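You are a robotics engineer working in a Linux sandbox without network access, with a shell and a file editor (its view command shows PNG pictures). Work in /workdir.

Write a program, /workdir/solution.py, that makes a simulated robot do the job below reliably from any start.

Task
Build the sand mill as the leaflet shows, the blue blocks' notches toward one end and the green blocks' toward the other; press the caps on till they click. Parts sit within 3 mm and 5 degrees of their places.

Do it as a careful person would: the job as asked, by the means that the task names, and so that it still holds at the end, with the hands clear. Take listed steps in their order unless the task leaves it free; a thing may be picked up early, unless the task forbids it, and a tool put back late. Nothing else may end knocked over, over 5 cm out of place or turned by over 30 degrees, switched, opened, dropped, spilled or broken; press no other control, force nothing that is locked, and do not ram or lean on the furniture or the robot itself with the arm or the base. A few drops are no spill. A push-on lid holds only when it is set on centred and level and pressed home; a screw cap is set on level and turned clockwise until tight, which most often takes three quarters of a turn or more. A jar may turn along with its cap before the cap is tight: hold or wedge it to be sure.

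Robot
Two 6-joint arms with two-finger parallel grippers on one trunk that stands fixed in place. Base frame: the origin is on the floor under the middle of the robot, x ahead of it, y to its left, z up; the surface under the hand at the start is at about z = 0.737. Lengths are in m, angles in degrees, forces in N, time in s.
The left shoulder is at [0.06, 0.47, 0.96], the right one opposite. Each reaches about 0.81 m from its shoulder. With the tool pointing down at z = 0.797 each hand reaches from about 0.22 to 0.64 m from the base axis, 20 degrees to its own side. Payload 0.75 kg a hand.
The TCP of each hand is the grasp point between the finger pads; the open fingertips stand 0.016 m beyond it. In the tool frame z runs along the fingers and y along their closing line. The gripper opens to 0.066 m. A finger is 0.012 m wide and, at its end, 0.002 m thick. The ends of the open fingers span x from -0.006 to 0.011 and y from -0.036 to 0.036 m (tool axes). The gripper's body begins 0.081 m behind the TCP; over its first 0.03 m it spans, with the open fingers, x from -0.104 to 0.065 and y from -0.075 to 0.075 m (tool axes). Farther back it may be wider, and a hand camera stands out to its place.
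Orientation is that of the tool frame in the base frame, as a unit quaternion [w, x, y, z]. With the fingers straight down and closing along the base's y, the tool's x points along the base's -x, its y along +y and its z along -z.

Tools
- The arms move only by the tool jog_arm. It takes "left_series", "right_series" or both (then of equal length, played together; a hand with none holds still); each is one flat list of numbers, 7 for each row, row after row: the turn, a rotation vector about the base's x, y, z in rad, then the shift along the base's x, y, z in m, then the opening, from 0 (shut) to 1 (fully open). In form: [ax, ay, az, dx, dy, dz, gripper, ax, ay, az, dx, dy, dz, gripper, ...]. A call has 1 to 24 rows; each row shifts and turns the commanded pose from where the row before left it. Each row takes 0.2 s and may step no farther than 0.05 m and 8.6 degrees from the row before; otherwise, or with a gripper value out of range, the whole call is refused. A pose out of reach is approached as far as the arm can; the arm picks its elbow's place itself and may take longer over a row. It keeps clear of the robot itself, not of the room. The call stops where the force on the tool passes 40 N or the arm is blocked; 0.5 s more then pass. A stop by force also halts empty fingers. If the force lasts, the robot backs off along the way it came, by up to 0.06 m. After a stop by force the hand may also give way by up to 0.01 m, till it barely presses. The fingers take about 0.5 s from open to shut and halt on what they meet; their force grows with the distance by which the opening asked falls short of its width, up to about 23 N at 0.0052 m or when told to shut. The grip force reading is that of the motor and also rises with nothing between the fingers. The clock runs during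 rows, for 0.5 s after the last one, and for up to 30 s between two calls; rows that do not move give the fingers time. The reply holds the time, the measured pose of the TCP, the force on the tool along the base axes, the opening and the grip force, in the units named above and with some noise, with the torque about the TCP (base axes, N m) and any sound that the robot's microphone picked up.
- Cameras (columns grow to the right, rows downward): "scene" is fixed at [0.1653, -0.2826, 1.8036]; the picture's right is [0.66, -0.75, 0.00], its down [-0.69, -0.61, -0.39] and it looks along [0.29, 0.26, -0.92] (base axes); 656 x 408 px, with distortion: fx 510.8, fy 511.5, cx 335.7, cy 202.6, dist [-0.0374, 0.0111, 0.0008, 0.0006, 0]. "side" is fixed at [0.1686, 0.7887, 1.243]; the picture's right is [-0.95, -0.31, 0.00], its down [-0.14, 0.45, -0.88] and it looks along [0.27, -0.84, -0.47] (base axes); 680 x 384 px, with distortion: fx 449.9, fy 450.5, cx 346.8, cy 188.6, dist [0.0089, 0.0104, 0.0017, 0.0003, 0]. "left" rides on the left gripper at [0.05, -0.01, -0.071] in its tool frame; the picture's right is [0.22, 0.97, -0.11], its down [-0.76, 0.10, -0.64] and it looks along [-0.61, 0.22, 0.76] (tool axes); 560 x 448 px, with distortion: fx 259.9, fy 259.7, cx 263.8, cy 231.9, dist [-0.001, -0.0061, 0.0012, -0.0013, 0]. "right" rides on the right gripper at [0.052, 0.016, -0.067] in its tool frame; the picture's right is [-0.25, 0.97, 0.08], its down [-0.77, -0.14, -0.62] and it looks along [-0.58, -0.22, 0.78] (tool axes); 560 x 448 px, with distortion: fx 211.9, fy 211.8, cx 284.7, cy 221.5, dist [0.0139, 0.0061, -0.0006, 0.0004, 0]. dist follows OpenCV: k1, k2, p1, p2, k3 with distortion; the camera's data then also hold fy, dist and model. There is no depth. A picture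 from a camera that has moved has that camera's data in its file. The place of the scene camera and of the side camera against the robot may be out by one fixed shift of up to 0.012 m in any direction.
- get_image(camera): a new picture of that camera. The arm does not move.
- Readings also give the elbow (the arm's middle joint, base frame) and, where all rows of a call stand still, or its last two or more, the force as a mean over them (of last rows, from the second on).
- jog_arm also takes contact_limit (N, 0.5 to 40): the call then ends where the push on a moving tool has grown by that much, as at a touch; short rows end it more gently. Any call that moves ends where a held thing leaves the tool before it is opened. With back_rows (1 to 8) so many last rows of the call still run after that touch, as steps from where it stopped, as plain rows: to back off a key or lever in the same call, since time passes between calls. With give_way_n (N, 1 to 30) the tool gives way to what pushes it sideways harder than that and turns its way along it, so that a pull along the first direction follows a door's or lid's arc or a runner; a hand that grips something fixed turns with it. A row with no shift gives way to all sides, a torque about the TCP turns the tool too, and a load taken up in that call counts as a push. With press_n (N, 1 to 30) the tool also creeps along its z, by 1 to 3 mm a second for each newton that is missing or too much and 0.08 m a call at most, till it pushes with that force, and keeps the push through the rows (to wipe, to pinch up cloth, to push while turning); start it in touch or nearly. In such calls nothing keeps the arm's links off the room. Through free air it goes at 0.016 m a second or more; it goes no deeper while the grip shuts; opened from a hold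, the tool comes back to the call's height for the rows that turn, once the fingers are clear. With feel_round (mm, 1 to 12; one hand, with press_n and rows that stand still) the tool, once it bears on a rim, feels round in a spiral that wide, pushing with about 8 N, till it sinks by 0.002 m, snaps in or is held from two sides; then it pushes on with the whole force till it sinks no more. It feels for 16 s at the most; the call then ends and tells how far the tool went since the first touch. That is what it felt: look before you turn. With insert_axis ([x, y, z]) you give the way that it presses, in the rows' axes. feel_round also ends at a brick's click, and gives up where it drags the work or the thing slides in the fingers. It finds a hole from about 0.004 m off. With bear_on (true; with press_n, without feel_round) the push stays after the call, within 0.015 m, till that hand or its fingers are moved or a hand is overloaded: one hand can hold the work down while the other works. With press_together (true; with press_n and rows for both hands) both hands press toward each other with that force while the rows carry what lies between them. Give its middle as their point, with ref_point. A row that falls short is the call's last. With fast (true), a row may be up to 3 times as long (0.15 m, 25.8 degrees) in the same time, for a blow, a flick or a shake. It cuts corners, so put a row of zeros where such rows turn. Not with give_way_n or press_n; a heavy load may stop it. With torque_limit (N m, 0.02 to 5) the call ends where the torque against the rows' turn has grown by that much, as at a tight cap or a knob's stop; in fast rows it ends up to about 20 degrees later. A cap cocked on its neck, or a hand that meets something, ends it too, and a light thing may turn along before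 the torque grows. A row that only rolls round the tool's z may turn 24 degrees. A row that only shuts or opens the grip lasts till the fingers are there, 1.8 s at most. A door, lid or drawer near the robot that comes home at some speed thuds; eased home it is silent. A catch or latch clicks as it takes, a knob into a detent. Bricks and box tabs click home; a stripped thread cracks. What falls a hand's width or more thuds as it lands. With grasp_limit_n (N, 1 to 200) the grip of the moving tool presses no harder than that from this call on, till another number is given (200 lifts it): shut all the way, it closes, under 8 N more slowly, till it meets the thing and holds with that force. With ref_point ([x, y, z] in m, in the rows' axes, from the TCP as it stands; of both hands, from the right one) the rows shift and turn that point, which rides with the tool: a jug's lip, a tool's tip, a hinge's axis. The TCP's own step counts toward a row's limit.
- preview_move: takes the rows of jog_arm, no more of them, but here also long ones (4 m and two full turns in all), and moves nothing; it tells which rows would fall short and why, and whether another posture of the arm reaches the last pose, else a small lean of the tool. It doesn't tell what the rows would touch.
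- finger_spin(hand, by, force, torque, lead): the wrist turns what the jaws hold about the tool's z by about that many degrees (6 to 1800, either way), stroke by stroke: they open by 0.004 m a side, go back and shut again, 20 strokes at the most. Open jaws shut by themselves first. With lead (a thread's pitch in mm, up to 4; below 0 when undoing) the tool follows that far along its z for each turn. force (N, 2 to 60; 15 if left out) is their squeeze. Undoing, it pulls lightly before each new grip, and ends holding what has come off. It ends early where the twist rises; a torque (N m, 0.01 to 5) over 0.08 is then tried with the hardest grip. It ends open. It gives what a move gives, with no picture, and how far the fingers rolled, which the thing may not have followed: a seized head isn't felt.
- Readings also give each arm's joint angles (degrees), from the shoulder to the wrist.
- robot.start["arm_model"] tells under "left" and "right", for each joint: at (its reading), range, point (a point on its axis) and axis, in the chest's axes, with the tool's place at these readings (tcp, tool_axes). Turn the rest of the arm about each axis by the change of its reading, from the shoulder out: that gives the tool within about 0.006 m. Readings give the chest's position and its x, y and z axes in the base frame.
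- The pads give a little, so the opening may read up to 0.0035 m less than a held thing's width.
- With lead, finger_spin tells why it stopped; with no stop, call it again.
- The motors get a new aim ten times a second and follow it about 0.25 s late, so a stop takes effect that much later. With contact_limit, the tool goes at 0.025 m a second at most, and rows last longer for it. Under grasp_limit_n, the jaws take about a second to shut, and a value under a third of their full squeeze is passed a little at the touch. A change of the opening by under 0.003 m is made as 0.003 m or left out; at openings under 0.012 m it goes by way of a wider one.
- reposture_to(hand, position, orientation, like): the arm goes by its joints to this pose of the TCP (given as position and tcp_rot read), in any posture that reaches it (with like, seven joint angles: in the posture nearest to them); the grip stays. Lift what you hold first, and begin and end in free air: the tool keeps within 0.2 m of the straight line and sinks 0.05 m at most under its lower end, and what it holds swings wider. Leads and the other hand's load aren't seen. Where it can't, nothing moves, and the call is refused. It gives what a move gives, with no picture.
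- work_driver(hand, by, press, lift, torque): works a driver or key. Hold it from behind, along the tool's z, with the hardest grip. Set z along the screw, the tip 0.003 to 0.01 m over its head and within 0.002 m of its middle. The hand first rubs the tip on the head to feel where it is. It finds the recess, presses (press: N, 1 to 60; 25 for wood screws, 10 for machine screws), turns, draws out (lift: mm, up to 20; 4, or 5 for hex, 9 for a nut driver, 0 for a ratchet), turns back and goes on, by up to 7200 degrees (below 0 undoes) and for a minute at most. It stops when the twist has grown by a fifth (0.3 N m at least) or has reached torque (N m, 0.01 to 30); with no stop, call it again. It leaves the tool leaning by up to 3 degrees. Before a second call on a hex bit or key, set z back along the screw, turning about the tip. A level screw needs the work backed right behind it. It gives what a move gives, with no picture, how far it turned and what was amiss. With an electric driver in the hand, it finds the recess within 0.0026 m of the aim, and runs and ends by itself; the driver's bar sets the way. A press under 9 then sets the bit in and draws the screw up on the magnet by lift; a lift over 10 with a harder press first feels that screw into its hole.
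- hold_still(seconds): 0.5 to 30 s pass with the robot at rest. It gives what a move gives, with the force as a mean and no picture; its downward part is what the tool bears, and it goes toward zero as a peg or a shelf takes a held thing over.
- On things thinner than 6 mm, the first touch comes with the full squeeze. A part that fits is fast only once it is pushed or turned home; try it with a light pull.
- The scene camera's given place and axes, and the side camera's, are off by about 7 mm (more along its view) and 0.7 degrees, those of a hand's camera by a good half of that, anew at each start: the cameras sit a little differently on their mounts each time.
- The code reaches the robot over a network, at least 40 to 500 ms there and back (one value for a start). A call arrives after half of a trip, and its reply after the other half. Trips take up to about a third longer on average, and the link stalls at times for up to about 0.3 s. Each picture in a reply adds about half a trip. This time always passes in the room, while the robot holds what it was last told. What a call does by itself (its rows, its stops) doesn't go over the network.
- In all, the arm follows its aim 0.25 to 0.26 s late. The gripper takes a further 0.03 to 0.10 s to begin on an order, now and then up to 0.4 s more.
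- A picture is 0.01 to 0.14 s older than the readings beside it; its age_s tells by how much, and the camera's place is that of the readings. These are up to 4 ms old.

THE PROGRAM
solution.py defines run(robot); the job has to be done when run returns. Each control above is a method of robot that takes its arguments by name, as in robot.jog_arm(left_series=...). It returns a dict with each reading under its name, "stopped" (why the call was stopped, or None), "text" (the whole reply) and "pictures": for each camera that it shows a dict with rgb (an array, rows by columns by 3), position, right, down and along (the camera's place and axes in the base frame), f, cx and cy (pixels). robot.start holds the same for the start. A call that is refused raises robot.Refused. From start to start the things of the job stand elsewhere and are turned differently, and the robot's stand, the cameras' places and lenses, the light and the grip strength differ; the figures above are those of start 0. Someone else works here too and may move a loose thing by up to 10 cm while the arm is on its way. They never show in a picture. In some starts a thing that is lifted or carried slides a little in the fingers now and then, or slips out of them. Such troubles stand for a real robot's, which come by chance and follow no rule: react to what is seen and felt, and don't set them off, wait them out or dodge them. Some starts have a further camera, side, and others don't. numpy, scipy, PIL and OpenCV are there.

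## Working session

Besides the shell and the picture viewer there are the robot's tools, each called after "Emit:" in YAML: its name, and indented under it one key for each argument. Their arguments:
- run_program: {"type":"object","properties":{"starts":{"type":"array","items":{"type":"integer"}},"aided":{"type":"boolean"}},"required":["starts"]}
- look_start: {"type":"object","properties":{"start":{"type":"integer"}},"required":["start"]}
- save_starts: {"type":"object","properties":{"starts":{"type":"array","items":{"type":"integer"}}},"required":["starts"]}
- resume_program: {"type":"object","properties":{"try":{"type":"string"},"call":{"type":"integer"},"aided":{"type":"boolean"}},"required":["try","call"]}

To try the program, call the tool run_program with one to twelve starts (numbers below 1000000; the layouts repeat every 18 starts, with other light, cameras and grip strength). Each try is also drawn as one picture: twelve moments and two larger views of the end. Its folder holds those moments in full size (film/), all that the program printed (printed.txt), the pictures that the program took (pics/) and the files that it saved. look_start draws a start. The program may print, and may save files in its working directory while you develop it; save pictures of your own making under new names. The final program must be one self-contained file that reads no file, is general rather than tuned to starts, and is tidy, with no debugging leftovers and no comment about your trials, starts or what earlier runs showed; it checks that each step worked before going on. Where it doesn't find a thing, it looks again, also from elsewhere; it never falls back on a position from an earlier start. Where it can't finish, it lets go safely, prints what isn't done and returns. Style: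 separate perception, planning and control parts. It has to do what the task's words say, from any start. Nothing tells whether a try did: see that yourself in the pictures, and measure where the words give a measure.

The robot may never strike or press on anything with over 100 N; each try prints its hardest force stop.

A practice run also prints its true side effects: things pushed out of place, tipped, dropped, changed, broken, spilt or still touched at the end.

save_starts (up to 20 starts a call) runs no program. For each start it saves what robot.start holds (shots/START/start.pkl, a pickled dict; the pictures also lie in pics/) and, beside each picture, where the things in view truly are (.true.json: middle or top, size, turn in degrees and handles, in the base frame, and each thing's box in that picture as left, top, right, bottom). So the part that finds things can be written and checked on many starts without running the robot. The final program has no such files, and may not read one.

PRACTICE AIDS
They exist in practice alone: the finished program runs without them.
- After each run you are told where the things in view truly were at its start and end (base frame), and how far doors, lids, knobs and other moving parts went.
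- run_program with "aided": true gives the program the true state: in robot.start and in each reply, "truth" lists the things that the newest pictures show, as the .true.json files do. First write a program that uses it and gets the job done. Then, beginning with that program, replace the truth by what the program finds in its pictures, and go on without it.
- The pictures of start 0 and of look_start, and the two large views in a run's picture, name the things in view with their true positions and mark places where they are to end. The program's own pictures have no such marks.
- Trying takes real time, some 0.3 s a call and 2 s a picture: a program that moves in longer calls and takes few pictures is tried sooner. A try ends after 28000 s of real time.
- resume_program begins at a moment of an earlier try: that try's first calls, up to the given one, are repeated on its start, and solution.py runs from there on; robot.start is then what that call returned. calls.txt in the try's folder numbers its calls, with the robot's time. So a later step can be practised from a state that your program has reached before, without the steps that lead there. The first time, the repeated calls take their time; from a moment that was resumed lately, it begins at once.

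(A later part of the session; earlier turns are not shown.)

Emit:
run_program:
  starts: [9000,9001,9002,9015,9016,9017]

```text
start 9000: the program ran to its end; ended at 1486 s after 1027 calls; force stops 0; side effects: none; picture: runs/036_start9000/film.png
truly, at the start (base frame, m): mill base middle [0.377, -0.01, 0.833], turned -62.0 degrees; blue side block middle [0.289, 0.177, 0.763], turned -85.0 degrees; blue side block middle [0.431, 0.239, 0.763], turned 83.0 degrees; green side block middle [0.478, 0.324, 0.776], turned -95.0 degrees; green side block middle [0.634, 0.086, 0.776], turned -90.0 degrees; red paddle wheel middle [0.397, -0.208, 0.789], turned 86.0 degrees; yellow paddle wheel middle [0.39, -0.305, 0.789], turned 86.0 degrees; mill bridge middle [0.613, -0.37, 0.755], turned -53.0 degrees; sand hopper middle [0.511, -0.446, 0.765], turned 68.0 degrees; post cap middle [0.529, 0.256, 0.746], turned 139.0 degrees; post cap middle [0.4, 0.375, 0.746], turned -60.0 degrees; post cap middle [0.612, 0.226, 0.746], turned 66.0 degrees; post cap middle [0.343, 0.298, 0.746], turned -147.0 degrees; wheel rest middle [0.394, -0.253, 0.766], turned -94.0 degrees
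truly, at the end (base frame, m): mill base middle [0.359, -0.015, 0.833], turned -81.0 degrees; blue side block middle [0.395, -0.01, 0.779], turned 99.0 degrees; blue side block middle [0.324, -0.021, 0.779], turned 99.0 degrees; green side block middle [0.395, -0.01, 0.845], turned 99.0 degrees; green side block middle [0.323, -0.021, 0.845], turned 99.0 degrees; red paddle wheel middle [0.358, 0.0, 0.797], turned 99.0 degrees; yellow paddle wheel middle [0.362, -0.031, 0.876], turned -81.0 degrees; mill bridge middle [0.359, -0.016, 0.903], turned -81.0 degrees; sand hopper middle [0.511, -0.446, 0.765], turned 68.0 degrees; post cap middle [0.388, 0.037, 0.931], turned -125.0 degrees; post cap middle [0.331, -0.067, 0.931], turned 142.0 degrees; post cap middle [0.316, 0.025, 0.931], turned 24.0 degrees; post cap middle [0.402, -0.055, 0.931], turned 82.0 degrees; wheel rest middle [0.394, -0.254, 0.766], turned -94.0 degrees
truly, parts that move: sand pail handle turns from 93 (shut) to -93 (open) degrees: 93 at the start, 93 to 93 on the way, 93 at the end
Setback: right arm: the part slipped out of the fingers
Setback: left arm: the part slipped out of the fingers
Setback: the cap doesn't click
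Setback: the cap doesn't click
Setback: the cap doesn't click
Setback: the cap doesn't click
Setback: the cap doesn't click
Setback: the cap doesn't click
Setback: the cap doesn't click
Setback: the cap doesn't click
Setback: the cap doesn't click
Setback: the cap doesn't click
Not fitted: cap, hopper

start 9001: the program ran to its end; ended at 850 s after 599 calls; force stops 0; side effects: none; picture: runs/036_start9001/film.png
truly, at the start (base frame, m): mill base middle [0.486, -0.051, 0.835], turned -20.0 degrees; blue side block middle [0.27, 0.145, 0.77], turned -77.0 degrees; blue side block middle [0.463, 0.111, 0.77], turned -127.0 degrees; green side block middle [0.343, 0.162, 0.782], turned 119.0 degrees; green side block middle [0.597, 0.239, 0.782], turned 167.0 degrees; red paddle wheel middle [0.289, -0.307, 0.794], turned 88.0 degrees; yellow paddle wheel middle [0.286, -0.395, 0.794], turned 88.0 degrees; mill bridge middle [0.456, -0.336, 0.763], turned 135.0 degrees; sand hopper middle [0.386, -0.465, 0.772], turned 102.0 degrees; post cap middle [0.285, 0.002, 0.755], turned 178.0 degrees; post cap middle [0.398, 0.389, 0.755], turned 0.0 degrees; post cap middle [0.568, 0.139, 0.755], turned -127.0 degrees; post cap middle [0.312, 0.288, 0.755], turned 69.0 degrees; wheel rest middle [0.288, -0.348, 0.773], turned -92.0 degrees
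truly, at the end (base frame, m): mill base middle [0.371, -0.076, 0.835], turned -94.0 degrees; blue side block middle [0.338, -0.074, 0.785], turned 86.0 degrees; blue side block middle [0.404, -0.079, 0.785], turned 86.0 degrees; green side block middle [0.338, -0.074, 0.845], turned 86.0 degrees; green side block middle [0.405, -0.079, 0.845], turned 86.0 degrees; red paddle wheel middle [0.371, -0.062, 0.802], turned 86.0 degrees; yellow paddle wheel middle [0.37, -0.092, 0.874], turned 86.0 degrees; mill bridge middle [0.371, -0.076, 0.898], turned 86.0 degrees; sand hopper middle [0.37, -0.076, 0.933], turned -94.0 degrees; post cap middle [0.401, -0.121, 0.923], turned 136.0 degrees; post cap middle [0.341, -0.032, 0.923], turned -159.0 degrees; post cap middle [0.407, -0.036, 0.923], turned 130.0 degrees; post cap middle [0.335, -0.116, 0.923], turned -139.0 degrees; wheel rest middle [0.288, -0.349, 0.773], turned -92.0 degrees
truly, parts that move: sand pail handle turns from 93 (shut) to -93 (open) degrees: 93 at the start, 93 to 93 on the way, 93 at the end
The sand mill is built.

start 9002: the program ran to its end; ended at 1131 s after 606 calls; force stops 0; side effects: none; picture: runs/036_start9002/film.png
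truly, at the start (base frame, m): mill base middle [0.504, -0.17, 0.838], turned -11.0 degrees; blue side block middle [0.254, 0.028, 0.772], turned -88.0 degrees; blue side block middle [0.467, 0.001, 0.772], turned 173.0 degrees; green side block middle [0.548, 0.114, 0.785], turned -144.0 degrees; green side block middle [0.428, 0.146, 0.785], turned 3.0 degrees; red paddle wheel middle [0.329, -0.296, 0.797], turned 90.0 degrees; yellow paddle wheel middle [0.329, -0.386, 0.797], turned 90.0 degrees; mill bridge middle [0.519, -0.359, 0.765], turned -136.0 degrees; sand hopper middle [0.562, -0.5, 0.774], turned 132.0 degrees; post cap middle [0.462, 0.362, 0.757], turned -2.0 degrees; post cap middle [0.443, 0.221, 0.757], turned 24.0 degrees; post cap middle [0.306, 0.289, 0.757], turned 5.0 degrees; post cap middle [0.261, 0.131, 0.757], turned -125.0 degrees; wheel rest middle [0.329, -0.338, 0.775], turned -90.0 degrees
truly, at the end (base frame, m): mill base middle [0.364, -0.104, 0.838], turned -25.0 degrees; blue side block middle [0.35, -0.135, 0.787], turned 155.0 degrees; blue side block middle [0.378, -0.074, 0.787], turned 154.0 degrees; green side block middle [0.379, -0.074, 0.849], turned 155.0 degrees; green side block middle [0.35, -0.135, 0.849], turned 155.0 degrees; red paddle wheel middle [0.35, -0.098, 0.804], turned 155.0 degrees; yellow paddle wheel middle [0.378, -0.112, 0.878], turned 155.0 degrees; mill bridge middle [0.365, -0.105, 0.902], turned -25.0 degrees; sand hopper middle [0.364, -0.105, 0.938], turned -25.0 degrees; post cap middle [0.34, -0.055, 0.928], turned -72.0 degrees; post cap middle [0.389, -0.153, 0.928], turned 51.0 degrees; post cap middle [0.311, -0.116, 0.928], turned -152.0 degrees; post cap middle [0.418,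 -0.092, 0.928], turned -2.0 degrees; wheel rest middle [0.329, -0.339, 0.775], turned -90.0 degrees
truly, parts that move: sand pail handle turns from 93 (shut) to -93 (open) degrees: 93 at the start, 93 to 93 on the way, 93 at the end
The sand mill is built.

start 9015: the program ran to its end; ended at 767 s after 586 calls; force stops 0; side effects: none; picture: runs/036_start9015/film.png
truly, at the start (base frame, m): mill base middle [0.362, -0.082, 0.83], turned -97.0 degrees; blue side block middle [0.371, 0.187, 0.766], turned -84.0 degrees; blue side block middle [0.542, 0.064, 0.766], turned 33.0 degrees; green side block middle [0.456, 0.17, 0.778], turned -50.0 degrees; green side block middle [0.459, -0.131, 0.778], turned 88.0 degrees; red paddle wheel middle [0.3, -0.288, 0.79], turned 84.0 degrees; yellow paddle wheel middle [0.291, -0.376, 0.79], turned 84.0 degrees; mill bridge middle [0.436, -0.341, 0.759], turned -39.0 degrees; sand hopper middle [0.39, -0.533, 0.768], turned 81.0 degrees; post cap middle [0.22, 0.07, 0.751], turned -101.0 degrees; post cap middle [0.223, 0.303, 0.751], turned 161.0 degrees; post cap middle [0.464, -0.002, 0.751], turned 17.0 degrees; post cap middle [0.567, 0.186, 0.751], turned -32.0 degrees; wheel rest middle [0.296, -0.329, 0.769], turned -96.0 degrees
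truly, at the end (base frame, m): mill base middle [0.359, -0.081, 0.83], turned -96.0 degrees; blue side block middle [0.392, -0.085, 0.781], turned 84.0 degrees; blue side block middle [0.326, -0.078, 0.781], turned 84.0 degrees; green side block middle [0.326, -0.078, 0.841], turned 84.0 degrees; green side block middle [0.393, -0.086, 0.841], turned 84.0 degrees; red paddle wheel middle [0.362, -0.067, 0.797], turned 84.0 degrees; yellow paddle wheel middle [0.357, -0.097, 0.87], turned 84.0 degrees; mill bridge middle [0.359, -0.081, 0.894], turned 84.0 degrees; sand hopper middle [0.359, -0.082, 0.929], turned 84.0 degrees; post cap middle [0.388, -0.127, 0.919], turned -15.0 degrees; post cap middle [0.321, -0.12, 0.919], turned -77.0 degrees; post cap middle [0.331, -0.036, 0.919], turned 6.0 degrees; post cap middle [0.397, -0.043, 0.919], turned -144.0 degrees; wheel rest middle [0.296, -0.33, 0.769], turned -96.0 degrees
truly, parts that move: sand pail handle turns from 93 (shut) to -93 (open) degrees: 93 at the start, 93 to 93 on the way, 93 at the end
Setback: the bridge isn't where it was
The sand mill is built.

start 9016: the program ran to its end; ended at 957 s after 625 calls; force stops 0; side effects: none; picture: runs/036_start9016/film.png
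truly, at the start (base frame, m): mill base middle [0.4, -0.128, 0.826], turned -84.0 degrees; blue side block middle [0.507, 0.191, 0.761], turned -80.0 degrees; blue side block middle [0.424, 0.171, 0.761], turned 102.0 degrees; green side block middle [0.332, 0.159, 0.773], turned -46.0 degrees; green side block middle [0.668, 0.149, 0.773], turned 3.0 degrees; red paddle wheel middle [0.355, -0.309, 0.785], turned 86.0 degrees; yellow paddle wheel middle [0.349, -0.399, 0.785], turned 86.0 degrees; mill bridge middle [0.604, -0.097, 0.753], turned 88.0 degrees; sand hopper middle [0.551, -0.498, 0.763], turned 108.0 degrees; post cap middle [0.414, 0.427, 0.745], turned -50.0 degrees; post cap middle [0.323, 0.328, 0.745], turned 158.0 degrees; post cap middle [0.382, 0.298, 0.745], turned -65.0 degrees; post cap middle [0.686, 0.276, 0.745], turned -9.0 degrees; wheel rest middle [0.352, -0.351, 0.764], turned -94.0 degrees
truly, at the end (base frame, m): mill base middle [0.305, -0.006, 0.826], turned -92.0 degrees; blue side block middle [0.271, -0.006, 0.776], turned 89.0 degrees; blue side block middle [0.339, -0.008, 0.776], turned 88.0 degrees; green side block middle [0.339, -0.008, 0.837], turned 88.0 degrees; green side block middle [0.272, -0.005, 0.837], turned 88.0 degrees; red paddle wheel middle [0.307, 0.008, 0.793], turned 88.0 degrees; yellow paddle wheel middle [0.304, -0.022, 0.866], turned -92.0 degrees; mill bridge middle [0.305, -0.007, 0.891], turned 88.0 degrees; sand hopper middle [0.304, -0.007, 0.927], turned 89.0 degrees; post cap middle [0.27, -0.049, 0.917], turned 133.0 degrees; post cap middle [0.34, 0.036, 0.917], turned 104.0 degrees; post cap middle [0.338, -0.051, 0.917], turned -64.0 degrees; post cap middle [0.273, 0.038,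 0.917], turned -63.0 degrees; wheel rest middle [0.352, -0.352, 0.764], turned -94.0 degrees
truly, parts that move: sand pail handle turns from 93 (shut) to -93 (open) degrees: 93 at the start, 93 to 93 on the way, 93 at the end
Setback: the cap isn't where it was
The sand mill is built.

start 9017: the program ran to its end; ended at 881 s after 614 calls; force stops 0; side effects: none; picture: runs/036_start9017/film.png
truly, at the start (base frame, m): mill base middle [0.498, -0.141, 0.828], turned 39.0 degrees; blue side block middle [0.365, 0.137, 0.763], turned -69.0 degrees; blue side block middle [0.451, 0.269, 0.763], turned 95.0 degrees; green side block middle [0.305, -0.013, 0.775], turned 94.0 degrees; green side block middle [0.46, 0.044, 0.775], turned -115.0 degrees; red paddle wheel middle [0.291, -0.229, 0.787], turned 94.0 degrees; yellow paddle wheel middle [0.297, -0.318, 0.787], turned 95.0 degrees; mill bridge middle [0.42, -0.367, 0.755], turned 91.0 degrees; sand hopper middle [0.448, -0.542, 0.765], turned 162.0 degrees; post cap middle [0.539, 0.084, 0.747], turned -126.0 degrees; post cap middle [0.613, 0.104, 0.747], turned -55.0 degrees; post cap middle [0.349, 0.291, 0.747], turned 110.0 degrees; post cap middle [0.271, 0.306, 0.747], turned 20.0 degrees; wheel rest middle [0.294, -0.271, 0.766], turned -86.0 degrees; leaflet middle [0.748, 0.001, 0.867], turned -90.0 degrees
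truly, at the end (base frame, m): mill base middle [0.372, -0.077, 0.828], turned -23.0 degrees; blue side block middle [0.385, -0.046, 0.778], turned -23.0 degrees; blue side block middle [0.358, -0.108, 0.778], turned -23.0 degrees; green side block middle [0.385, -0.046, 0.838], turned -23.0 degrees; green side block middle [0.359, -0.108, 0.838], turned -23.0 degrees; red paddle wheel middle [0.385, -0.082, 0.794], turned -23.0 degrees; yellow paddle wheel middle [0.358, -0.071, 0.867], turned -23.0 degrees; mill bridge middle [0.372, -0.078, 0.892], turned 157.0 degrees; sand hopper middle [0.373, -0.077, 0.927], turned 157.0 degrees; post cap middle [0.398, -0.125, 0.918], turned -78.0 degrees; post cap middle [0.425, -0.063, 0.918], turned -71.0 degrees; post cap middle [0.319, -0.091, 0.918], turned 47.0 degrees; post cap middle [0.346, -0.029, 0.918], turned -118.0 degrees; wheel rest middle [0.294, -0.271, 0.766], turned -86.0 degrees
truly, parts that move: sand pail handle turns from 93 (shut) to -93 (open) degrees: 93 at the start, 93 to 93 on the way, 93 at the end
The sand mill is built.
```

```bash
cd /workdir && ls runs/036_start9000; cat runs/036_start9000/printed.txt; head -5 runs/036_start9000/calls.txt; grep -n -i "click" runs/036_start9000/calls.txt | head; cat src/80_job.py
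```

```text
calls.txt
film
film.png
pics
printed.txt
solution.py
Setback: right arm: the part slipped out of the fingers
Setback: left arm: the part slipped out of the fingers
Setback: the cap doesn't click
Setback: the cap doesn't click
Setback: the cap doesn't click
Setback: the cap doesn't click
Setback: the cap doesn't click
Setback: the cap doesn't click
Setback: the cap doesn't click
Setback: the cap doesn't click
Setback: the cap doesn't click
Setback: the cap doesn't click
Not fitted: cap, hopper
1 0.8 s reposture_to
2 3.3 s jog_arm
3 4.2 s reposture_to
4 5.2 s reposture_to
5 8.6 s jog_arm


# =====================================================================================
# The job
# =====================================================================================

MOST_TRANSFERS, MOST_SETBACKS_IN_A_ROW = 70, 10


def build(crew):
    """Fill the seats in the leaflet's order."""
    world, planner, setbacks = crew.world, Planner(crew.world), 0
    for _ in range(MOST_TRANSFERS):
        transfer = None
        try:
            crew.refresh()
            if seat := world.next_seat():
                transfer = planner.next_transfer(seat)
                if transfer is None:
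                    for part in [part for part in world.loose() if part.kind is seat.kind][:1]:
                        world.lose(part)
                    raise Setback(f"no way to fit the {seat.kind.name}")
                Handling(crew, transfer).run()
                setbacks = 0 if transfer.seat else setbacks
        except (Setback, ValueError) as setback:    # the latter from a fit or a plan with nothing to go by
            print("Setback:", setback)
            setbacks += 1
            if transfer:
                planner.note_failure(transfer)
        if world.next_seat() is None or setbacks == MOST_SETBACKS_IN_A_ROW:
            return


def run(robot):
    crew = Crew(robot)
    try:
        crew.survey()
        build(crew)
        crew.park(*crew.world.arms)
    except Exception as trouble:
        print("Stopped:", repr(trouble))
    undone = [seat.kind.name for seat in crew.world.open_seats()]
    print("Not fitted: " + ", ".join(undone) if undone else "The sand mill is built.")
```

```bash
cd /workdir && cat src/75_handling.py
```

```text
# =====================================================================================
# Control: handling one part
# =====================================================================================

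class Handling:
    """Carries out a transfer."""

    def __init__(self, crew, transfer):
        self.crew, self.world, self.transfer = crew, crew.world, transfer
        self.arm, self.part, self.grasp = transfer.arm, transfer.part, transfer.grasp
        self.drive = crew.drives[self.arm]
        self.cameras = [self.arm.name]
        self.lifted = None    # the posture over the place that the part came from

    def run(self):
        try:
            if self.part.kind is BASE:
                self.drag()
            elif self.part.seat:
                self.push_home()
            elif not self.transfer.lift:
                self.nudge()
            else:
                self.take()
                self.insert() if self.transfer.seat else self.put_down()
        except Exception:
            self.back_out()
            raise

    def back_out(self):
        """Set down what is still held; else draw the hand clear and have the part looked for."""
        for way_of_letting_go in (self.set_aside, self.lay_down):
            if self.arm.load and self.drive.gripped is not None:
                with contextlib.suppress(Setback):
                    return way_of_letting_go()
        if not self.part.seat:
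            self.world.lose(self.part)
        self.release()

    def observe(self, **options):
        views = self.crew.observe(self.cameras, self.part, **options)
        if self.arm.load and norm(self.slippage() / spreads(11, 9)) > 1:
            raise Setback(f"the {self.part.kind.name} has slid in the fingers")
        return views

    def slippage(self):
        scale = self.world.scale
        return miss_at(inverse(self.arm.hold), self.grasp.tool(scale), self.grasp.spot * scale)

    def check_surroundings(self, views):
        self.world.audit(views)
        if self.world.last_seen:
            raise Setback(f"the {next(iter(self.world.last_seen)).name} has been moved")

    def seize(self):
        """Go to the part, watching it, and shut the fingers on it. Returns its pose in the tool's frame."""
        crew, arm, part, scale = self.crew, self.arm, self.part, self.world.scale
        grip = self.transfer.symmetry @ self.grasp.tool(scale, coming=True)
        planned = part.frame @ grip
        crew.park(self.world.other(arm))
        self.drive.opening = self.grasp.opening(scale)
        crew.go(arm, self.transfer.way_in[0])
        back = arm.tool(self.transfer.way_in[0])[:3, 3] - planned[:3, 3]
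        for offset in [40] * int(norm(back) > 70 * MM) + [18] * self.grasp.snug + [0]:
            self.check_surroundings(self.observe(reaches=(12, 6, 3, 2)))
            if norm(twist_between(planned, part.frame @ grip) / spreads(8, 10)) > 1:
                raise Setback(f"the {part.kind.name} has been moved")
            target = shifted(part.frame @ grip, offset * MM * unit(back))
            crew.glide(arm, target)
            if self.grasp.snug:
                self.drive.settle(target, target[:3, 3], spreads(2, 1), tries=5)
        self.observe()
        target = part.frame @ grip
        self.drive.settle(target, target[:3, 3], spreads(2.5, 2), tries=4)
        self.drive.grip(0.0)
        if not -5 * MM < arm.opening - self.grasp.width * scale < 3 * MM:
            raise Setback(f"the fingers didn't shut on the {part.kind.name}")
        self.drive.gripped = arm.opening
        in_plane = twist_between(pose(), inverse(arm.tool()) @ target) * (0, 1, 0, 1, 0, 1)
        return twisted(pose(), in_plane) @ inverse(self.grasp.tool(scale))

    def take(self):
        self.arm.hold = self.seize()
        self.arm.load = self.part
        self.crew.glide(self.arm, shifted(self.arm.tool(), self.transfer.lift * UP), 12 * MM)
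        self.lifted = self.arm.angles

    def check_hold(self):
        """See how the part sits in the fingers. If it has slid (True), make sure that it can still go to its place."""
        arm, transfer = self.arm, self.transfer
        if not self.world.find_hold(arm, self.crew.look(arm.name)) and self.part.kind is not CAP:    # fingers may hide a cap
            raise Setback(f"the {self.part.kind.name} isn't seen in the fingers")
        if norm(self.slippage() / spreads(5, 4)) < 1:
            return False
        place = self.world.seat_frame(transfer.seat) if transfer.seat else transfer.place
        if (transfer.seat and norm(self.slippage()[3:]) > 7 * MM) or not transfer.redirect([place], 0.0, transfer.rise):
            raise Setback(f"the {self.part.kind.name} has slid too far in the fingers")
        self.grasp = self.grasp.as_held(arm.hold, self.world.scale)
        return True

    def release(self):
        """Open the fingers and draw the hand clear."""
        arm, world = self.arm, self.world
        world.carry_loads()
        arm.load = None
        self.drive.grip(self.grasp.opening(world.scale))
        obstacles = surroundings(world, self.grasp.snug and self.part) + world.other(arm).bodies()
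        gap = clearances(arm.bodies(arm.angles[None]), obstacles)[0]
        way, _ = way_out(arm, arm.tool(), arm.opening, obstacles, min(gap, TIGHT) - 3 * MM)
        if way is None:
            way = passable(arm, line(arm, arm.tool(), -50 * MM * arm.tool()[:3, 2]))
        if len(way) > 1:
            self.drive.follow(way[1:], 16 * MM)

    def drag(self):
        """Slide the base by a post, a little raised. It may swivel in the fingers, so it is watched on the way."""
        world, arm, base = self.world, self.arm, self.part
        hold = self.seize()
        tools = shifted(slide(base.frame, self.transfer.goal) @ inverse(hold), 6 * MM * UP)
        for leg in np.array_split(passable(arm, arm.solve(tools)), 3):
            self.drive.follow([arm.angles, *leg], 8 * MM)
            self.crew.glide(arm, shifted(arm.tool(), (base.frame - arm.tool() @ hold)[2, 3] * UP), 4 * MM)
            carried, post = arm.tool() @ hold, carry(arm.tool(), PINCH[None])[0]
            swivelled = pose(turn(2, np.array([0, -12, 12, -24, 24, -36, 36]) * DEG), post) @ shifted(carried, -post)
            base.frame = world.standing(BASE, 0, heading(carried), carried[:3, 3])
            if not world.refit(self.crew.look(arm.name), base, world.standing(BASE, 0, heading(swivelled), swivelled[:, :3, 3])):
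                raise Setback("the base hasn't followed the hand")
            if abs(wrap(heading(base.frame) - heading(carried))) > 12 * DEG:
                break
        self.release()
        self.observe(reaches=WIDE)

    def nudge(self):
        """Push the part over the table with the fingertips, and have it looked for."""
        crew, arm, scale = self.crew, self.arm, self.world.scale
        crew.park(self.world.other(arm))
        self.drive.opening = self.grasp.opening(scale)
        crew.go(arm, self.transfer.way_in[0])
        self.check_surroundings(self.observe())
        start, end = np.array([self.part.frame, self.transfer.goal]) @ self.grasp.tool(scale)
        for tool in (start, end, slide(start, end)[-3]):
            crew.glide(arm, tool, 6 * MM)
        self.part.frame = self.transfer.goal
        self.release()
        self.world.lose(self.part)

    def goal_at(self, height):
        return shifted(self.transfer.goal, height * UP)

    def tool_at(self, height):
        """The tool's pose that holds the part so far above its goal."""
        return self.goal_at(height) @ inverse(self.arm.hold)

    def height(self):
        """How far above its goal the part is, at the end that has farthest to go."""
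        corners = self.part.shape.outline * self.world.scale
        return (carry(self.arm.tool() @ self.arm.hold, corners) - carry(self.transfer.goal, corners))[:, 2].max()

    def carry_over(self):
        posture = self.arm.solve(self.tool_at(self.transfer.rise))
        if not np.isfinite(posture).all():
            raise Setback(f"the place of the {self.part.kind.name} is out of reach")
        self.crew.go(self.arm, posture)

    def bring(self):
        self.check_hold()
        self.carry_over()
        if self.check_hold():
            self.carry_over()

    def put_down(self):
        self.bring()
        self.crew.glide(self.arm, self.tool_at(8 * MM), 12 * MM)
        self.crew.glide(self.arm, self.tool_at(-2 * MM), 5 * MM)
        self.release()
        self.part.frame = self.transfer.place
        self.part.stance = self.world.stance_of(self.part)
        self.observe(reaches=WIDE)

    def set_aside(self):
        """Lift the part clear of the mill, and put it on the table instead."""
        arm, transfer = self.arm, self.transfer
        if transfer.seat and in_the_way(self.world, self.part):
            self.crew.glide(arm, shifted(arm.tool(), (transfer.rise - self.height()) * UP), 10 * MM)
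        transfer.seat, self.cameras = None, [arm.name]
        self.crew.park(self.world.other(arm))
        for stance in table_stances(self.part.kind):
            if transfer.redirect(*clearings(self.world, self.part, stance), LIFT):
                return self.put_down()
        raise Setback(f"no place for the {self.part.kind.name}")

    def lay_down(self):
        """Take the part back, lower it as it hangs till it rests on something, and let go."""
        arm = self.arm
        if self.lifted is not None:
            with contextlib.suppress(Setback):
                self.crew.go(arm, self.lifted)
        while self.part.at(arm.tool() @ arm.hold).place(self.part.shape.corners)[:, 2].min() > self.world.table.level:
            target = shifted(arm.tool(), -8 * MM * UP)
            self.crew.glide(arm, target, 5 * MM)
            if arm.tool()[2, 3] - target[2, 3] > 5 * MM:
                break
        self.release()
        self.world.lose(self.part)

    def post_observer(self):
        """Bring the other hand's camera to where it sees the part meet the mill."""
        world, arm, seat = self.world, self.arm, self.transfer.seat
        entry = self.goal_at(seat.travel * world.scale)
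        hover = arm.solve(self.tool_at(seat.travel * world.scale + 5 * MM))
        column = line(arm, self.tool_at(0.0), self.transfer.rise * UP, 50 * MM)
        retreat = line(arm, self.tool_at(0.0), -0.1 * self.tool_at(0.0)[:3, 2], 50 * MM)
        swept = [body for angles in np.vstack([column, retreat]) if np.isfinite(angles).all() for body in arm.bodies(angles)]
        points = self.part.at(entry).place(self.part.kind.coat[:40])
        observer = world.other(arm)
        posture = plan_viewpoint(world, observer, entry[:3, 3], points, arm.bodies(hover), 20,
                                 other_eyes=[(arm.tool(hover) @ arm.mount)[:3, 3]], keep_clear=swept)
        if posture is None or plan_path(world, observer, posture) is None:
            self.cameras += list(world.fixed_cameras)
        else:
            self.crew.drives[observer].opening = FULL_OPENING
            self.crew.go(observer, posture)
            self.cameras.append(observer.name)

    def observe_at_mill(self, **options):
        """Measure the part against the mill; for a cap, against its post's tip above all."""
        world, seat = self.world, self.transfer.seat
        landmarks = [world.base] + [part for part in world.of_kind(BRIDGE) if part.seat]
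        focus = self.goal_at(seat.travel * world.scale)[:3, 3] if seat.kind is CAP else None
        return self.observe(landmarks=landmarks, focus=focus, **options)

    def align(self, height, aside):
        """Hold the part square over its seat."""
        half_span = norm(self.part.shape.high - self.part.shape.low) / 2
        across = 0.6 if self.part.kind is CAP else 1.0
        tolerances = spreads(min(1.25 * MM / half_span / DEG, 3.0), np.array([across, across, 2.5]))
        for _ in range(4):
            self.drive.settle(shifted(self.tool_at(height), aside), self.goal_at(height)[:3, 3], tolerances, tries=6)
            self.observe_at_mill()
            goal = shifted(self.goal_at(height), aside)
            if norm(twist_between(self.arm.tool() @ self.arm.hold, goal) / tolerances) < 1.3:
                return

    def lower(self, aside):
        """Go down till the part is at its seat (True) or something holds it up."""
        aim = max(self.height() - 14 * MM, 0.0)
        self.crew.glide(self.arm, shifted(self.tool_at(aim), aside), 4 * MM)
        self.observe_at_mill()
        while self.height() < aim + 4.5 * MM:
            if not aim:
                return True
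            aim = max(aim - 20 * MM, 0.0)
            self.crew.glide(self.arm, self.tool_at(aim), 9 * MM)
        self.observe_at_mill()
        return self.height() < 4.5 * MM

    def press(self, clicks):
        """Bear down harder and harder till the cap has clicked, and ease off."""
        angles, point, force = self.arm.angles, self.part.middle, 0
        while self.drive.clicks == clicks and force < 36:
            force += 6
            self.drive.bear_down(angles, point, force - np.array([4, 2, 0, 0]))
        if self.drive.clicks > clicks:
            self.arm.load, self.part.seat, self.part.fast = None, self.transfer.seat, True
        self.drive.bear_down(self.arm.angles, point, np.linspace(force, 0, 4))

    def insert(self):
        world, part, clicks = self.world, self.part, self.drive.clicks
        self.bring()
        self.post_observer()
        world.audit(self.observe_at_mill(reaches=WIDE))
        hover = self.transfer.seat.travel * world.scale + 6 * MM
        for attempt in range(7):
            aside = turn(2, 137.5 * DEG * attempt)[:, 0] * 0.6 * MM * np.sqrt(max(attempt - 1, 0))
            self.crew.glide(self.arm, shifted(self.tool_at(hover), aside), 10 * MM)
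            self.align(hover, aside)
            if self.lower(aside):
                break
            hover = min(self.height(), self.transfer.seat.travel * world.scale) + 6 * MM
        else:
            raise Setback(f"the {part.kind.name} doesn't go on")
        if not part.fast:
            self.press(clicks)
        self.release()
        if not part.seat:
            part.stance = None
            self.observe_at_mill()
            world.note_if_seated(part)
        if not part.seat:
            raise Setback(f"the {part.kind.name} doesn't sit right")

    def push_home(self):
        """Press a cap that is already on its post with the shut fingertips."""
        tool = self.grasp.tool(self.world.scale)
        tips = carry(tool, FINGERTIP)
        tip = tips[tips[:, 2] < tips[:, 2].min() + MM].mean(0)
        self.arm.hold = inverse(shifted(tool, self.part.shape.high * self.world.scale * UP - tip))
        self.crew.park(self.world.other(self.arm))
        self.drive.opening = 0.0
        self.carry_over()
        self.post_observer()
        self.observe_at_mill(reaches=WIDE)
        self.crew.glide(self.arm, self.tool_at(6 * MM), 10 * MM)
        self.align(6 * MM, np.zeros(3))
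        clicks = self.drive.clicks
        self.crew.glide(self.arm, self.tool_at(0.0), 4 * MM)
        self.press(clicks)
        self.crew.glide(self.arm, self.tool_at(self.transfer.rise))
        if not self.part.fast:
            raise Setback("the cap doesn't click")
```

```bash
cd /workdir && cat src/60_control.py
```

```text
# =====================================================================================
# Control: driving soft joints that sag and stick
# =====================================================================================

class Setback(Exception):
    """A step didn't work out; the scene has to be looked at again."""


class Drive:
    """Moves one arm so that its readings follow given joint angles."""

    SAG = np.array([0.0, 0.17, 0.11, 0.6, 0.35, 0.0]) * DEG            # per N m
    PLAY = np.array([0.2, 0.27, 0.38, 0.12, 0.08, 0.2]) * DEG          # by which a joint trails its aim
    PLAY_UNDER_LOAD = np.array([0.0, 0.05, 0.0, 0.0, 0.0, 0.0]) * DEG  # per N m
    LONGEST_ROW = np.array([[8.4 * DEG], [49 * MM]])

    def __init__(self, robot, arm):
        self.robot, self.arm = robot, arm
        self.command, self.in_command = None, False    # the commanded pose, and whether it is known for sure
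        self.opening = FULL_OPENING
        self.trims = np.zeros((2, 6))    # learnt additions to the aim, going back and going forth
        self.gripped = None              # the opening at which the fingers met what they hold
        self.clicks = 0

    def _aims(self, path, leans, loads=0.0):
        """The poses to command, with each joint leaning from -1 to 1 against its friction and bearing a further load."""
        torques = weight_torques(link_frames(self.arm.shoulder, path)) + loads
        play = self.PLAY + self.PLAY_UNDER_LOAD * abs(torques)
        trims = self.trims.mean(0) + leans * np.diff(self.trims, axis=0) / 2
        return link_frames(self.arm.shoulder, path - self.SAG * torques + leans * play + trims)[-1]

    def _set_command(self, command):
        """Rows are relative, and long moves and stops shift their sum; this sets the commanded pose outright."""
        self.command = command
        with contextlib.suppress(self.robot.Refused):
            self.arm.read(self.robot.reposture_to(
                hand=self.arm.name, position=command[:3, 3].tolist(), like=self.arm.readings,
                orientation=np.roll(Rotation.from_matrix(command[:3, :3]).as_quat(), 1).tolist()))
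            self.in_command = True

    def _send(self, aims):
        if not self.in_command:
            self._set_command(self._aims(self.arm.angles[None], 0)[0])
        aims = np.concatenate([
            slide(start, end, int(norm(twist_between(start, end).reshape(2, 3) / self.LONGEST_ROW).max()) + 2)[1:]
            for start, end in zip([self.command, *aims], aims)])
        for first in range(0, len(aims), 24):
            poses = np.concatenate([[self.command], aims[first:first + 24]])
            rows = np.column_stack([twist_between(poses[:-1], poses[1:]).round(7),
                                    np.full(len(poses) - 1, self.opening / FULL_OPENING)])
            try:
                reply = self.robot.jog_arm(**{self.arm.name + "_series": rows.ravel().tolist()})
            except self.robot.Refused as refusal:
                raise Setback(f"a move was refused: {refusal}") from refusal
            self.arm.read(reply)
            trouble = reply["stopped"] or ("out of reach" if "out of reach" in reply["text"] else "")
            self.command, self.in_command = poses[-1], not trouble
            self.clicks += bool(re.search(r"heard.*(snap|click)", reply["text"]))
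            if self.gripped is not None and ("left the tool" in trouble or self.arm.opening < self.gripped / 2 - 0.3 * MM):
                self.gripped, trouble = None, "the part slipped out of the fingers"
            if trouble:
                raise Setback(f"{self.arm.name} arm: {trouble}")

    def follow(self, waypoints, step=40 * MM, learn=0.0):
        """Go through joint angles, the tool by at most a step in each row."""
        path = [self.arm.angles]
        for waypoint in waypoints:
            tools = self.arm.tool(np.linspace(path[-1], waypoint, 9))
            twists = 8 * twist_between(tools[:-1], tools[1:])
            rows = max(norm(twists[:, 3:]).max() / step, norm(twists[:, :3]).max() / min(5.5 * DEG, 8 * step),
                       abs(waypoint - path[-1]).max() / (8 * DEG))
            path.extend(np.linspace(path[-1], waypoint, int(rows) + 2)[1:])
        leans = [np.zeros(6)]
        for change in np.diff(path, axis=0):
            leans.append((leans[-1] + change / (0.05 * DEG)).clip(-1, 1))
        leans[0] = leans[1]
        aims = self._aims(np.array(path), np.array(leans))
        self._send(np.concatenate([aims, aims[-1:]]) if step > 10 * MM else aims)
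        if step > 20 * MM:
            self._set_command(self.command)
        shares = np.array([1 - leans[-1], 1 + leans[-1]]) / 2
        self.trims += learn * (0.25 + 0.75 * shares) * (path[-1] - self.arm.angles).clip(-0.5 * DEG, 0.5 * DEG)
        self.trims = self.trims.clip(-0.7 * DEG, 0.7 * DEG)

    def settle(self, target, point, tolerances, tries=10):
        """Nudge the tool till its turn, and its shift at a point, are within tolerances of a pose."""
        for _ in range(tries):
            miss = miss_at(self.arm.tool(), target, point) / tolerances
            if norm(miss) < 1:
                return
            effects = jacobian(self.arm.frames(self.arm.angles), point) / tolerances[:, None]
            self.follow([self.arm.angles + fewest_joints(effects, miss)], 5 * MM, learn=0.35)
            if norm(miss_at(self.arm.tool(), target, point)[3:]) > 9 * MM:
                raise Setback(f"something is in the {self.arm.name} hand's way")

    def bear_down(self, angles, point, forces):
        """From a posture in which the tool rests on a point, push straight down with one force after the other."""
        loads = np.outer(forces, UP @ jacobian(self.arm.frames(angles), point)[3:])
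        self._send(self._aims(np.tile(angles, (len(forces), 1)), (-loads * self.SAG / self.PLAY).clip(-1, 1), loads))

    def grip(self, opening):
        self.opening, self.gripped = opening, None
        self._send(np.array([self.command] * 3))


def miss_at(frame, target, point):
    """The twist that takes a frame to its target, with the shift as it is at a point near the target."""
    twist = twist_between(frame, target)
    twist[3:] += np.cross(twist[:3], point - target[:3, 3])
    return twist


def fewest_joints(effects, miss):
    """Joint steps that undo a miss. No heavy joint moves without need, since each move scatters."""
    best, least = None, np.inf
    for heavy in itertools.product((0, 1), repeat=3):
        moved = effects * (heavy + (1, 1, 1))
        step = np.linalg.solve(moved.T @ moved + np.eye(6) / (3 * DEG) ** 2, moved.T @ miss)
        left = np.sum((miss - moved @ step) ** 2) + np.sum((moved * 0.1 * DEG) ** 2)
        if left < least:
            best, least = step, left
    return best
```

View /workdir/runs/036_start9000/film.png

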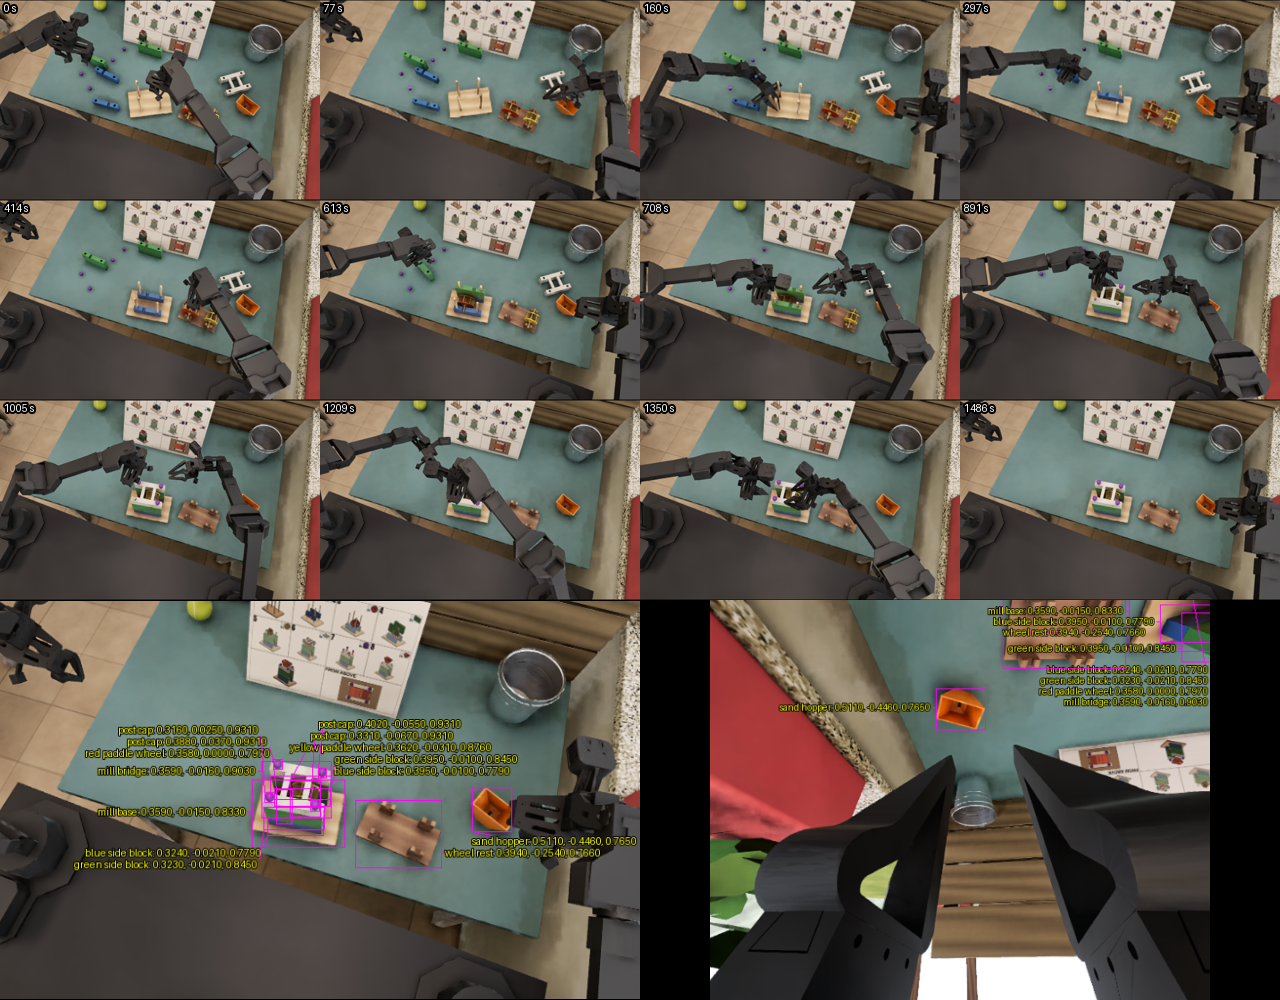

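```bash
cd /workdir && awk '{print $4,$5,$6,$7,$8,$9,$10}' runs/036_start9000/calls.txt | sort | uniq -c; sed -n 640,800p runs/036_start9000/calls.txt | awk '{printf "%s:%s:%s ", $1,$2,substr($4,1,3)}'; echo; ls runs/036_start9000/pics | wc -l; cat dev/resume.py; cat dev/hooks.py
```

```text
    341 get_image      
    568 jog_arm      
    118 reposture_to      
640:931.4:rep 641:931.5:get 642:931.8:get 643:933.4:jog 644:933.6:get 645:933.8:get 646:935.8:jog 647:935.9:get 648:936.2:get 649:936.6:get 650:936.8:get 651:938.1:jog 652:939.2:jog 653:939.4:get 654:939.6:get 655:941.5:jog 656:941.7:get 657:941.9:get 658:943.6:jog 659:945.1:jog 660:946.5:jog 661:948.0:jog 662:949.5:jog 663:950.9:jog 664:952.6:jog 665:952.7:get 666:952.9:get 667:958.3:jog 668:959.2:rep 669:964.4:jog 670:965.2:rep 671:965.4:get 672:967.4:jog 673:967.5:get 674:968.7:jog 675:970.2:jog 676:972.1:jog 677:972.3:get 678:977.5:jog 679:978.4:rep 680:978.5:get 681:983.7:jog 682:984.6:rep 683:984.7:get 684:984.9:get 685:986.7:jog 686:987.8:jog 687:988.8:jog 688:989.0:get 689:989.2:get 690:990.6:jog 691:991.6:jog 692:992.7:jog 693:992.9:get 694:993.2:get 695:995.2:jog 696:995.3:get 697:995.6:get 698:996.9:jog 699:998.4:jog 700:999.8:jog 701:1001.5:jog 702:1002.8:jog 703:1004.5:jog 704:1004.6:get 705:1004.9:get 706:1010.1:jog 707:1011.0:rep 708:1016.5:jog 709:1017.5:jog 710:1018.4:rep 711:1018.5:get 712:1020.5:jog 713:1020.6:get 714:1021.8:jog 715:1022.9:jog 716:1024.0:jog 717:1025.1:jog 718:1026.5:jog 719:1028.4:jog 720:1028.5:get 721:1034.2:jog 722:1035.2:rep 723:1035.4:get 724:1040.0:jog 725:1040.9:rep 726:1041.0:get 727:1041.3:get 728:1042.8:jog 729:1043.9:jog 730:1044.9:jog 731:1046.0:jog 732:1046.1:get 733:1046.4:get 734:1048.3:jog 735:1048.5:get 736:1048.7:get 737:1050.0:jog 738:1051.6:jog 739:1053.1:jog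 740:1054.5:jog 741:1056.0:jog 742:1057.5:jog 743:1059.0:jog 744:1060.4:jog 745:1061.9:jog 746:1063.6:jog 747:1063.7:get 748:1064.0:get 749:1064.5:get 750:1064.7:get 751:1069.7:jog 752:1070.6:rep 753:1072.5:jog 754:1073.4:rep 755:1077.9:jog 756:1078.8:rep 757:1079.0:get 758:1079.2:get 759:1081.1:jog 760:1082.2:jog 761:1082.3:get 762:1082.5:get 763:1084.1:jog 764:1085.6:jog 765:1087.1:jog 766:1088.5:jog 767:1090.0:jog 768:1091.5:jog 769:1093.0:jog 770:1094.4:jog 771:1095.9:jog 772:1097.4:jog 773:1099.0:jog 774:1099.2:get 775:1099.4:get 776:1104.5:jog 777:1105.4:rep 778:1106.9:jog 779:1107.7:rep 780:1112.3:jog 781:1113.2:rep 782:1113.3:get 783:1113.5:get 784:1115.4:jog 785:1115.5:get 786:1115.8:get 787:1117.3:jog 788:1118.8:jog 789:1120.3:jog 790:1121.7:jog 791:1123.2:jog 792:1124.7:jog 793:1126.2:jog 794:1127.7:jog 795:1129.2:jog 796:1130.6:jog 797:1132.3:jog 798:1132.4:get 799:1132.7:get 800:1137.7:jog 
690


# ---- practice harness: go on from a recorded state (out/resume.txt: folder, call of the snapshot) ----
import pickle as _pk
_D,_N=open('/workdir/out/resume.txt').read().split(); _D='/workdir/runs/'+_D
_ORIG=_pk.load(open(_D+'/rec.pkl','rb'))[0]; _winit=World.__init__
World.__init__=lambda W,start:_winit(W,{**start,'pictures':_ORIG['pictures']})
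def _restore(crew):
    W=crew.world; snaps,table=_pk.load(open(_D+'/snaps.pkl','rb')); q=[q for q in snaps if q['n']<=int(_N)][-1]
    W.size.values=q['size']; W.level.values=q['level']; W.fixed_cameras=q['fixed']; W.paints=q.get('paints',W.paints); W.table=TableMap.__new__(TableMap); W.table.__dict__=table
    for k,f,st,se in q['parts']:
        p=Part(KINDS[k],f,W.size,st); p.seat=None if se is None else LEAFLET[se]; p.fast|=bool(p.seat); W.parts.append(p)
    for a,x in zip(W.arms,q['arms']):
        a.errors.values=x['errors']; a.mount=x['mount']; a.lens.frame=a.mount; a.lens.clear=1-a.lens.covered(a.hand(pose(),FULL_OPENING)[:2],5)
    W.last_seen=dict.fromkeys(W.missing())
Crew.survey=_restore


# ---- development recorder ----
import pickle as _pk, time as _time, traceback as _tb, os as _os
np.set_printoptions(precision=1,suppress=True,linewidth=200); _U=np.r_[[1/DEG]*3,[1000]*3]
ALLTRUTH={}; _LOG=[]; _SNAPS=[]
def log(*a): _LOG.append('%4d %5.0f '%(REC.n,REC.clock)+' '.join(str(x) for x in a))
def _snap(W):
    P=W.parts
    return dict(n=REC.n,size=W.size.values,level=W.level.values,fixed=dict(W.fixed_cameras),paints=W.paints.copy(),
        parts=[(KINDS.index(p.kind),p.frame,p.stance,LEAFLET.index(p.seat) if p.seat else None) for p in P],
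        arms=[dict(errors=a.errors.values,slack=a.slack,mount=a.mount,angles=a.angles,opening=a.opening,hold=a.hold,load=P.index(a.load) if a.load in P else None) for a in W.arms])
class _Rec:
    def __init__(s, robot):
        s.r=robot; s.start=robot.start; s.Refused=robot.Refused; s.log=[]; s.n=0; s.clock=0; s.truth={}; s.last=robot.start
    def __getattr__(s, name):
        def call(**kw):
            try: o=getattr(s.r,name)(**kw)
            except s.Refused as e:
                s.log.append((name,kw,str(e))); print('REFUSED',name,e); raise
            s.n+=1; s.clock=o.get('clock',s.clock)
            k=dict(o)
            if 'pictures' in o: k['pictures']={c:{**p,'rgb':None} for c,p in o['pictures'].items()}
            s.log.append((name,kw,k))
            if name!='get_image':
                s.last=o; s.truth={}
                odd=[l for l in o['text'].split('\n') if l and not l.startswith(('clock','left_','right_','chest','left joints','right joints','hardest','stops so far'))]
                if odd: log('   ##',odd)
            else:
                o['pictures'][kw['camera']]['n']=s.n
                for t in o.get('truth') or []: s.truth[(t['name'],tuple(t['centre']))]=t
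                for n in {t['name'] for t in s.truth.values()}: ALLTRUTH[n]=[t for t in s.truth.values() if t['name']==n]
            return o
        return call
_TN={'base':'mill base','blue block':'blue side block','green block':'green side block','cap':'post cap','bridge':'mill bridge','hopper':'sand hopper','red wheel':'red paddle wheel','yellow wheel':'yellow paddle wheel','wheel rest':'wheel rest'}
def _err(p):
    T=ALLTRUTH.get(_TN[p.kind.name])
    if not T: return ''
    t=min(T,key=lambda t:norm(p.middle-t['centre'])); y=wrap(heading(p.frame)/DEG-t['yaw']-180*(p.kind is GREEN_BLOCK),360 if p.kind in BLOCKS else 180)
    return 'e%s'%((p.middle-t['centre'])*1000)+('' if p.kind in (CAP,)+WHEELS else '%.1f'%y)
def _wrap(cls,name,before=None,after=None):
    f=getattr(cls,name) if cls else globals()[name]
    def g(*a,**k):
        c=before(*a,**k) if before else None
        r=f(*a,**k)
        if after: after(c,r,*a,**k)
        return r
    if cls: setattr(cls,name,g)
    else: globals()[name]=g
def _view_after(c,v,W,camera,picture): v.n=picture.get('n'); v.name=camera
_wrap(World,'view',None,_view_after)
def _track_before(W,views,parts,*a,**k):
    s=_snap(W); _SNAPS.append(dict(s,views=[(v.name,v.n) for v in views],which=[W.parts.index(p) for p in parts],a=a,k=k)); return s
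def _track_after(s,r,W,views,parts,*a,**k):
    t=[]
    for p in parts:
        H=[i for i,x in enumerate(W.arms) if x.load is p]
        d=twist_between(s['arms'][H[0]]['hold'],W.arms[H[0]].hold)*_U if H else twist_between(s['parts'][W.parts.index(p)][1],p.frame)*_U
        t.append('%s %s d%s %s'%(p.kind.name[:3],'/'.join('%d'%(100*m) for m in r[p]),d if H or p.seat else d[2:5],_err(p)))
    log('  see',''.join(v.name[0] for v in views),*t,*['slack%s'%(x.slack*_U)[3:] for x in W.arms if x is views[0].arm])
_wrap(World,'track',_track_before,_track_after)
def _h(h,*a,**k):
    t=h.transfer; log('TRANSFER',t.part.kind.name,t.arm.name,'seat' if t.seat else 'table','cost %.1f'%t.cost,'from',t.part.frame[:2,3]*1000,'to',t.goal[:2,3]*1000,'spot',t.grasp.spot*1000,'tilt %d'%(np.arccos(-(t.goal@t.grasp.tool(1))[2,2])/DEG),'lean %d'%(t.grasp.lean/DEG))
_wrap(Handling,'__init__',None,lambda c,r,h,*a,**k:_h(h))
for _n in ('seize','release','carry_over','align','press','put_down','insert','back_out','set_aside','lay_down','push_home'):
    if hasattr(Handling,_n): _wrap(Handling,_n,lambda h,*a,_n=_n,**k:(log(' '+_n),_SNAPS.append(dict(_snap(h.world),step=_n))))
def _glide_after(c,r,crew,arm,tool,*a,**k): log('  glide z%.0f miss'%(tool[2,3]*1000),twist_between(arm.tool(),tool)*_U,'F',np.array(REC.last[arm.name+'_force']))
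_wrap(Crew,'glide',None,_glide_after)
_wrap(Drive,'settle',lambda *a,**k:REC.n,lambda c,r,d,target,point,*a,**k:log('  settle',REC.n-c,miss_at(d.arm.tool(),target,point)*_U))
_wrap(Drive,'bear_down',None,lambda c,r,d,an,pt,f:log('  bear %.0f moved'%f[-1],twist_between(d.arm.tool(an),d.arm.tool())*_U,'F',np.array(REC.last[d.arm.name+'_force'])))
_wrap(Drive,'grip',None,lambda c,r,d,o,**k:log('  grip %.1f -> %.1f'%(o*1000,d.arm.opening*1000)))
_wrap(Crew,'__init__',None,lambda c,r,crew,*a:globals().update(CREW=crew))
def _find_before(crew,kind): log('FIND',kind.name); _SNAPS.append(dict(_snap(crew.world),step='find'))
_wrap(Crew,'find',_find_before,lambda c,r,crew,kind:log(' found',r,*([crew.world.parts[-1].stance,'seated' if crew.world.parts[-1].seat else '',crew.world.parts[-1].middle*1000,_err(crew.world.parts[-1])] if r else []),'TRUE',[(t['centre'],t['yaw'],t['tilt']) for t in ALLTRUTH.get(_TN[kind.name],[])]))
_wrap(World,'rediscover',lambda W,kind,views,hints:_SNAPS.append(dict(_snap(W),step='rediscover',kind=KINDS.index(kind),hints=list(hints),old=[(v.name,v.n,v.frame,[b.frame for b in v.robot]) for v in views])))
_wrap(Crew,'survey',None,lambda c,r,crew:log('survey',len(crew.world.parts),'scale %.3f'%crew.world.scale,list(crew.world.fixed_cameras),(crew.world.paints-PAINTS)[:9,0].round()))
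def _setback(s,*a): Exception.__init__(s,*a); log('!!SETBACK',*a)
Setback.__init__=_setback
_run=run
def run(robot):
    global REC
    REC=_Rec(robot)
    try: _run(REC)
    except Exception: print(_tb.format_exc()[-200:]); log(_tb.format_exc())
    finally:
        T=CREW.world.table
        with open('rec.pkl','wb') as f: _pk.dump((dict(robot.start),REC.log,BUILD),f)
        with open('snaps.pkl','wb') as f: _pk.dump((_SNAPS+[dict(_snap(CREW.world),step='end')],T and T.__dict__),f)
        with open('log.txt','w') as f: f.write(__import__('re').sub(r'\[ +','[',__import__('re').sub(r'(?<=[\d.])  +',' ','\n'.join(_LOG)))+'\n')
        print('cpu',round(_time.process_time()),'pics',sum(l[0]=='get_image' for l in REC.log),'calls',REC.n,'setbacks',sum('!!SET' in l for l in _LOG))
```

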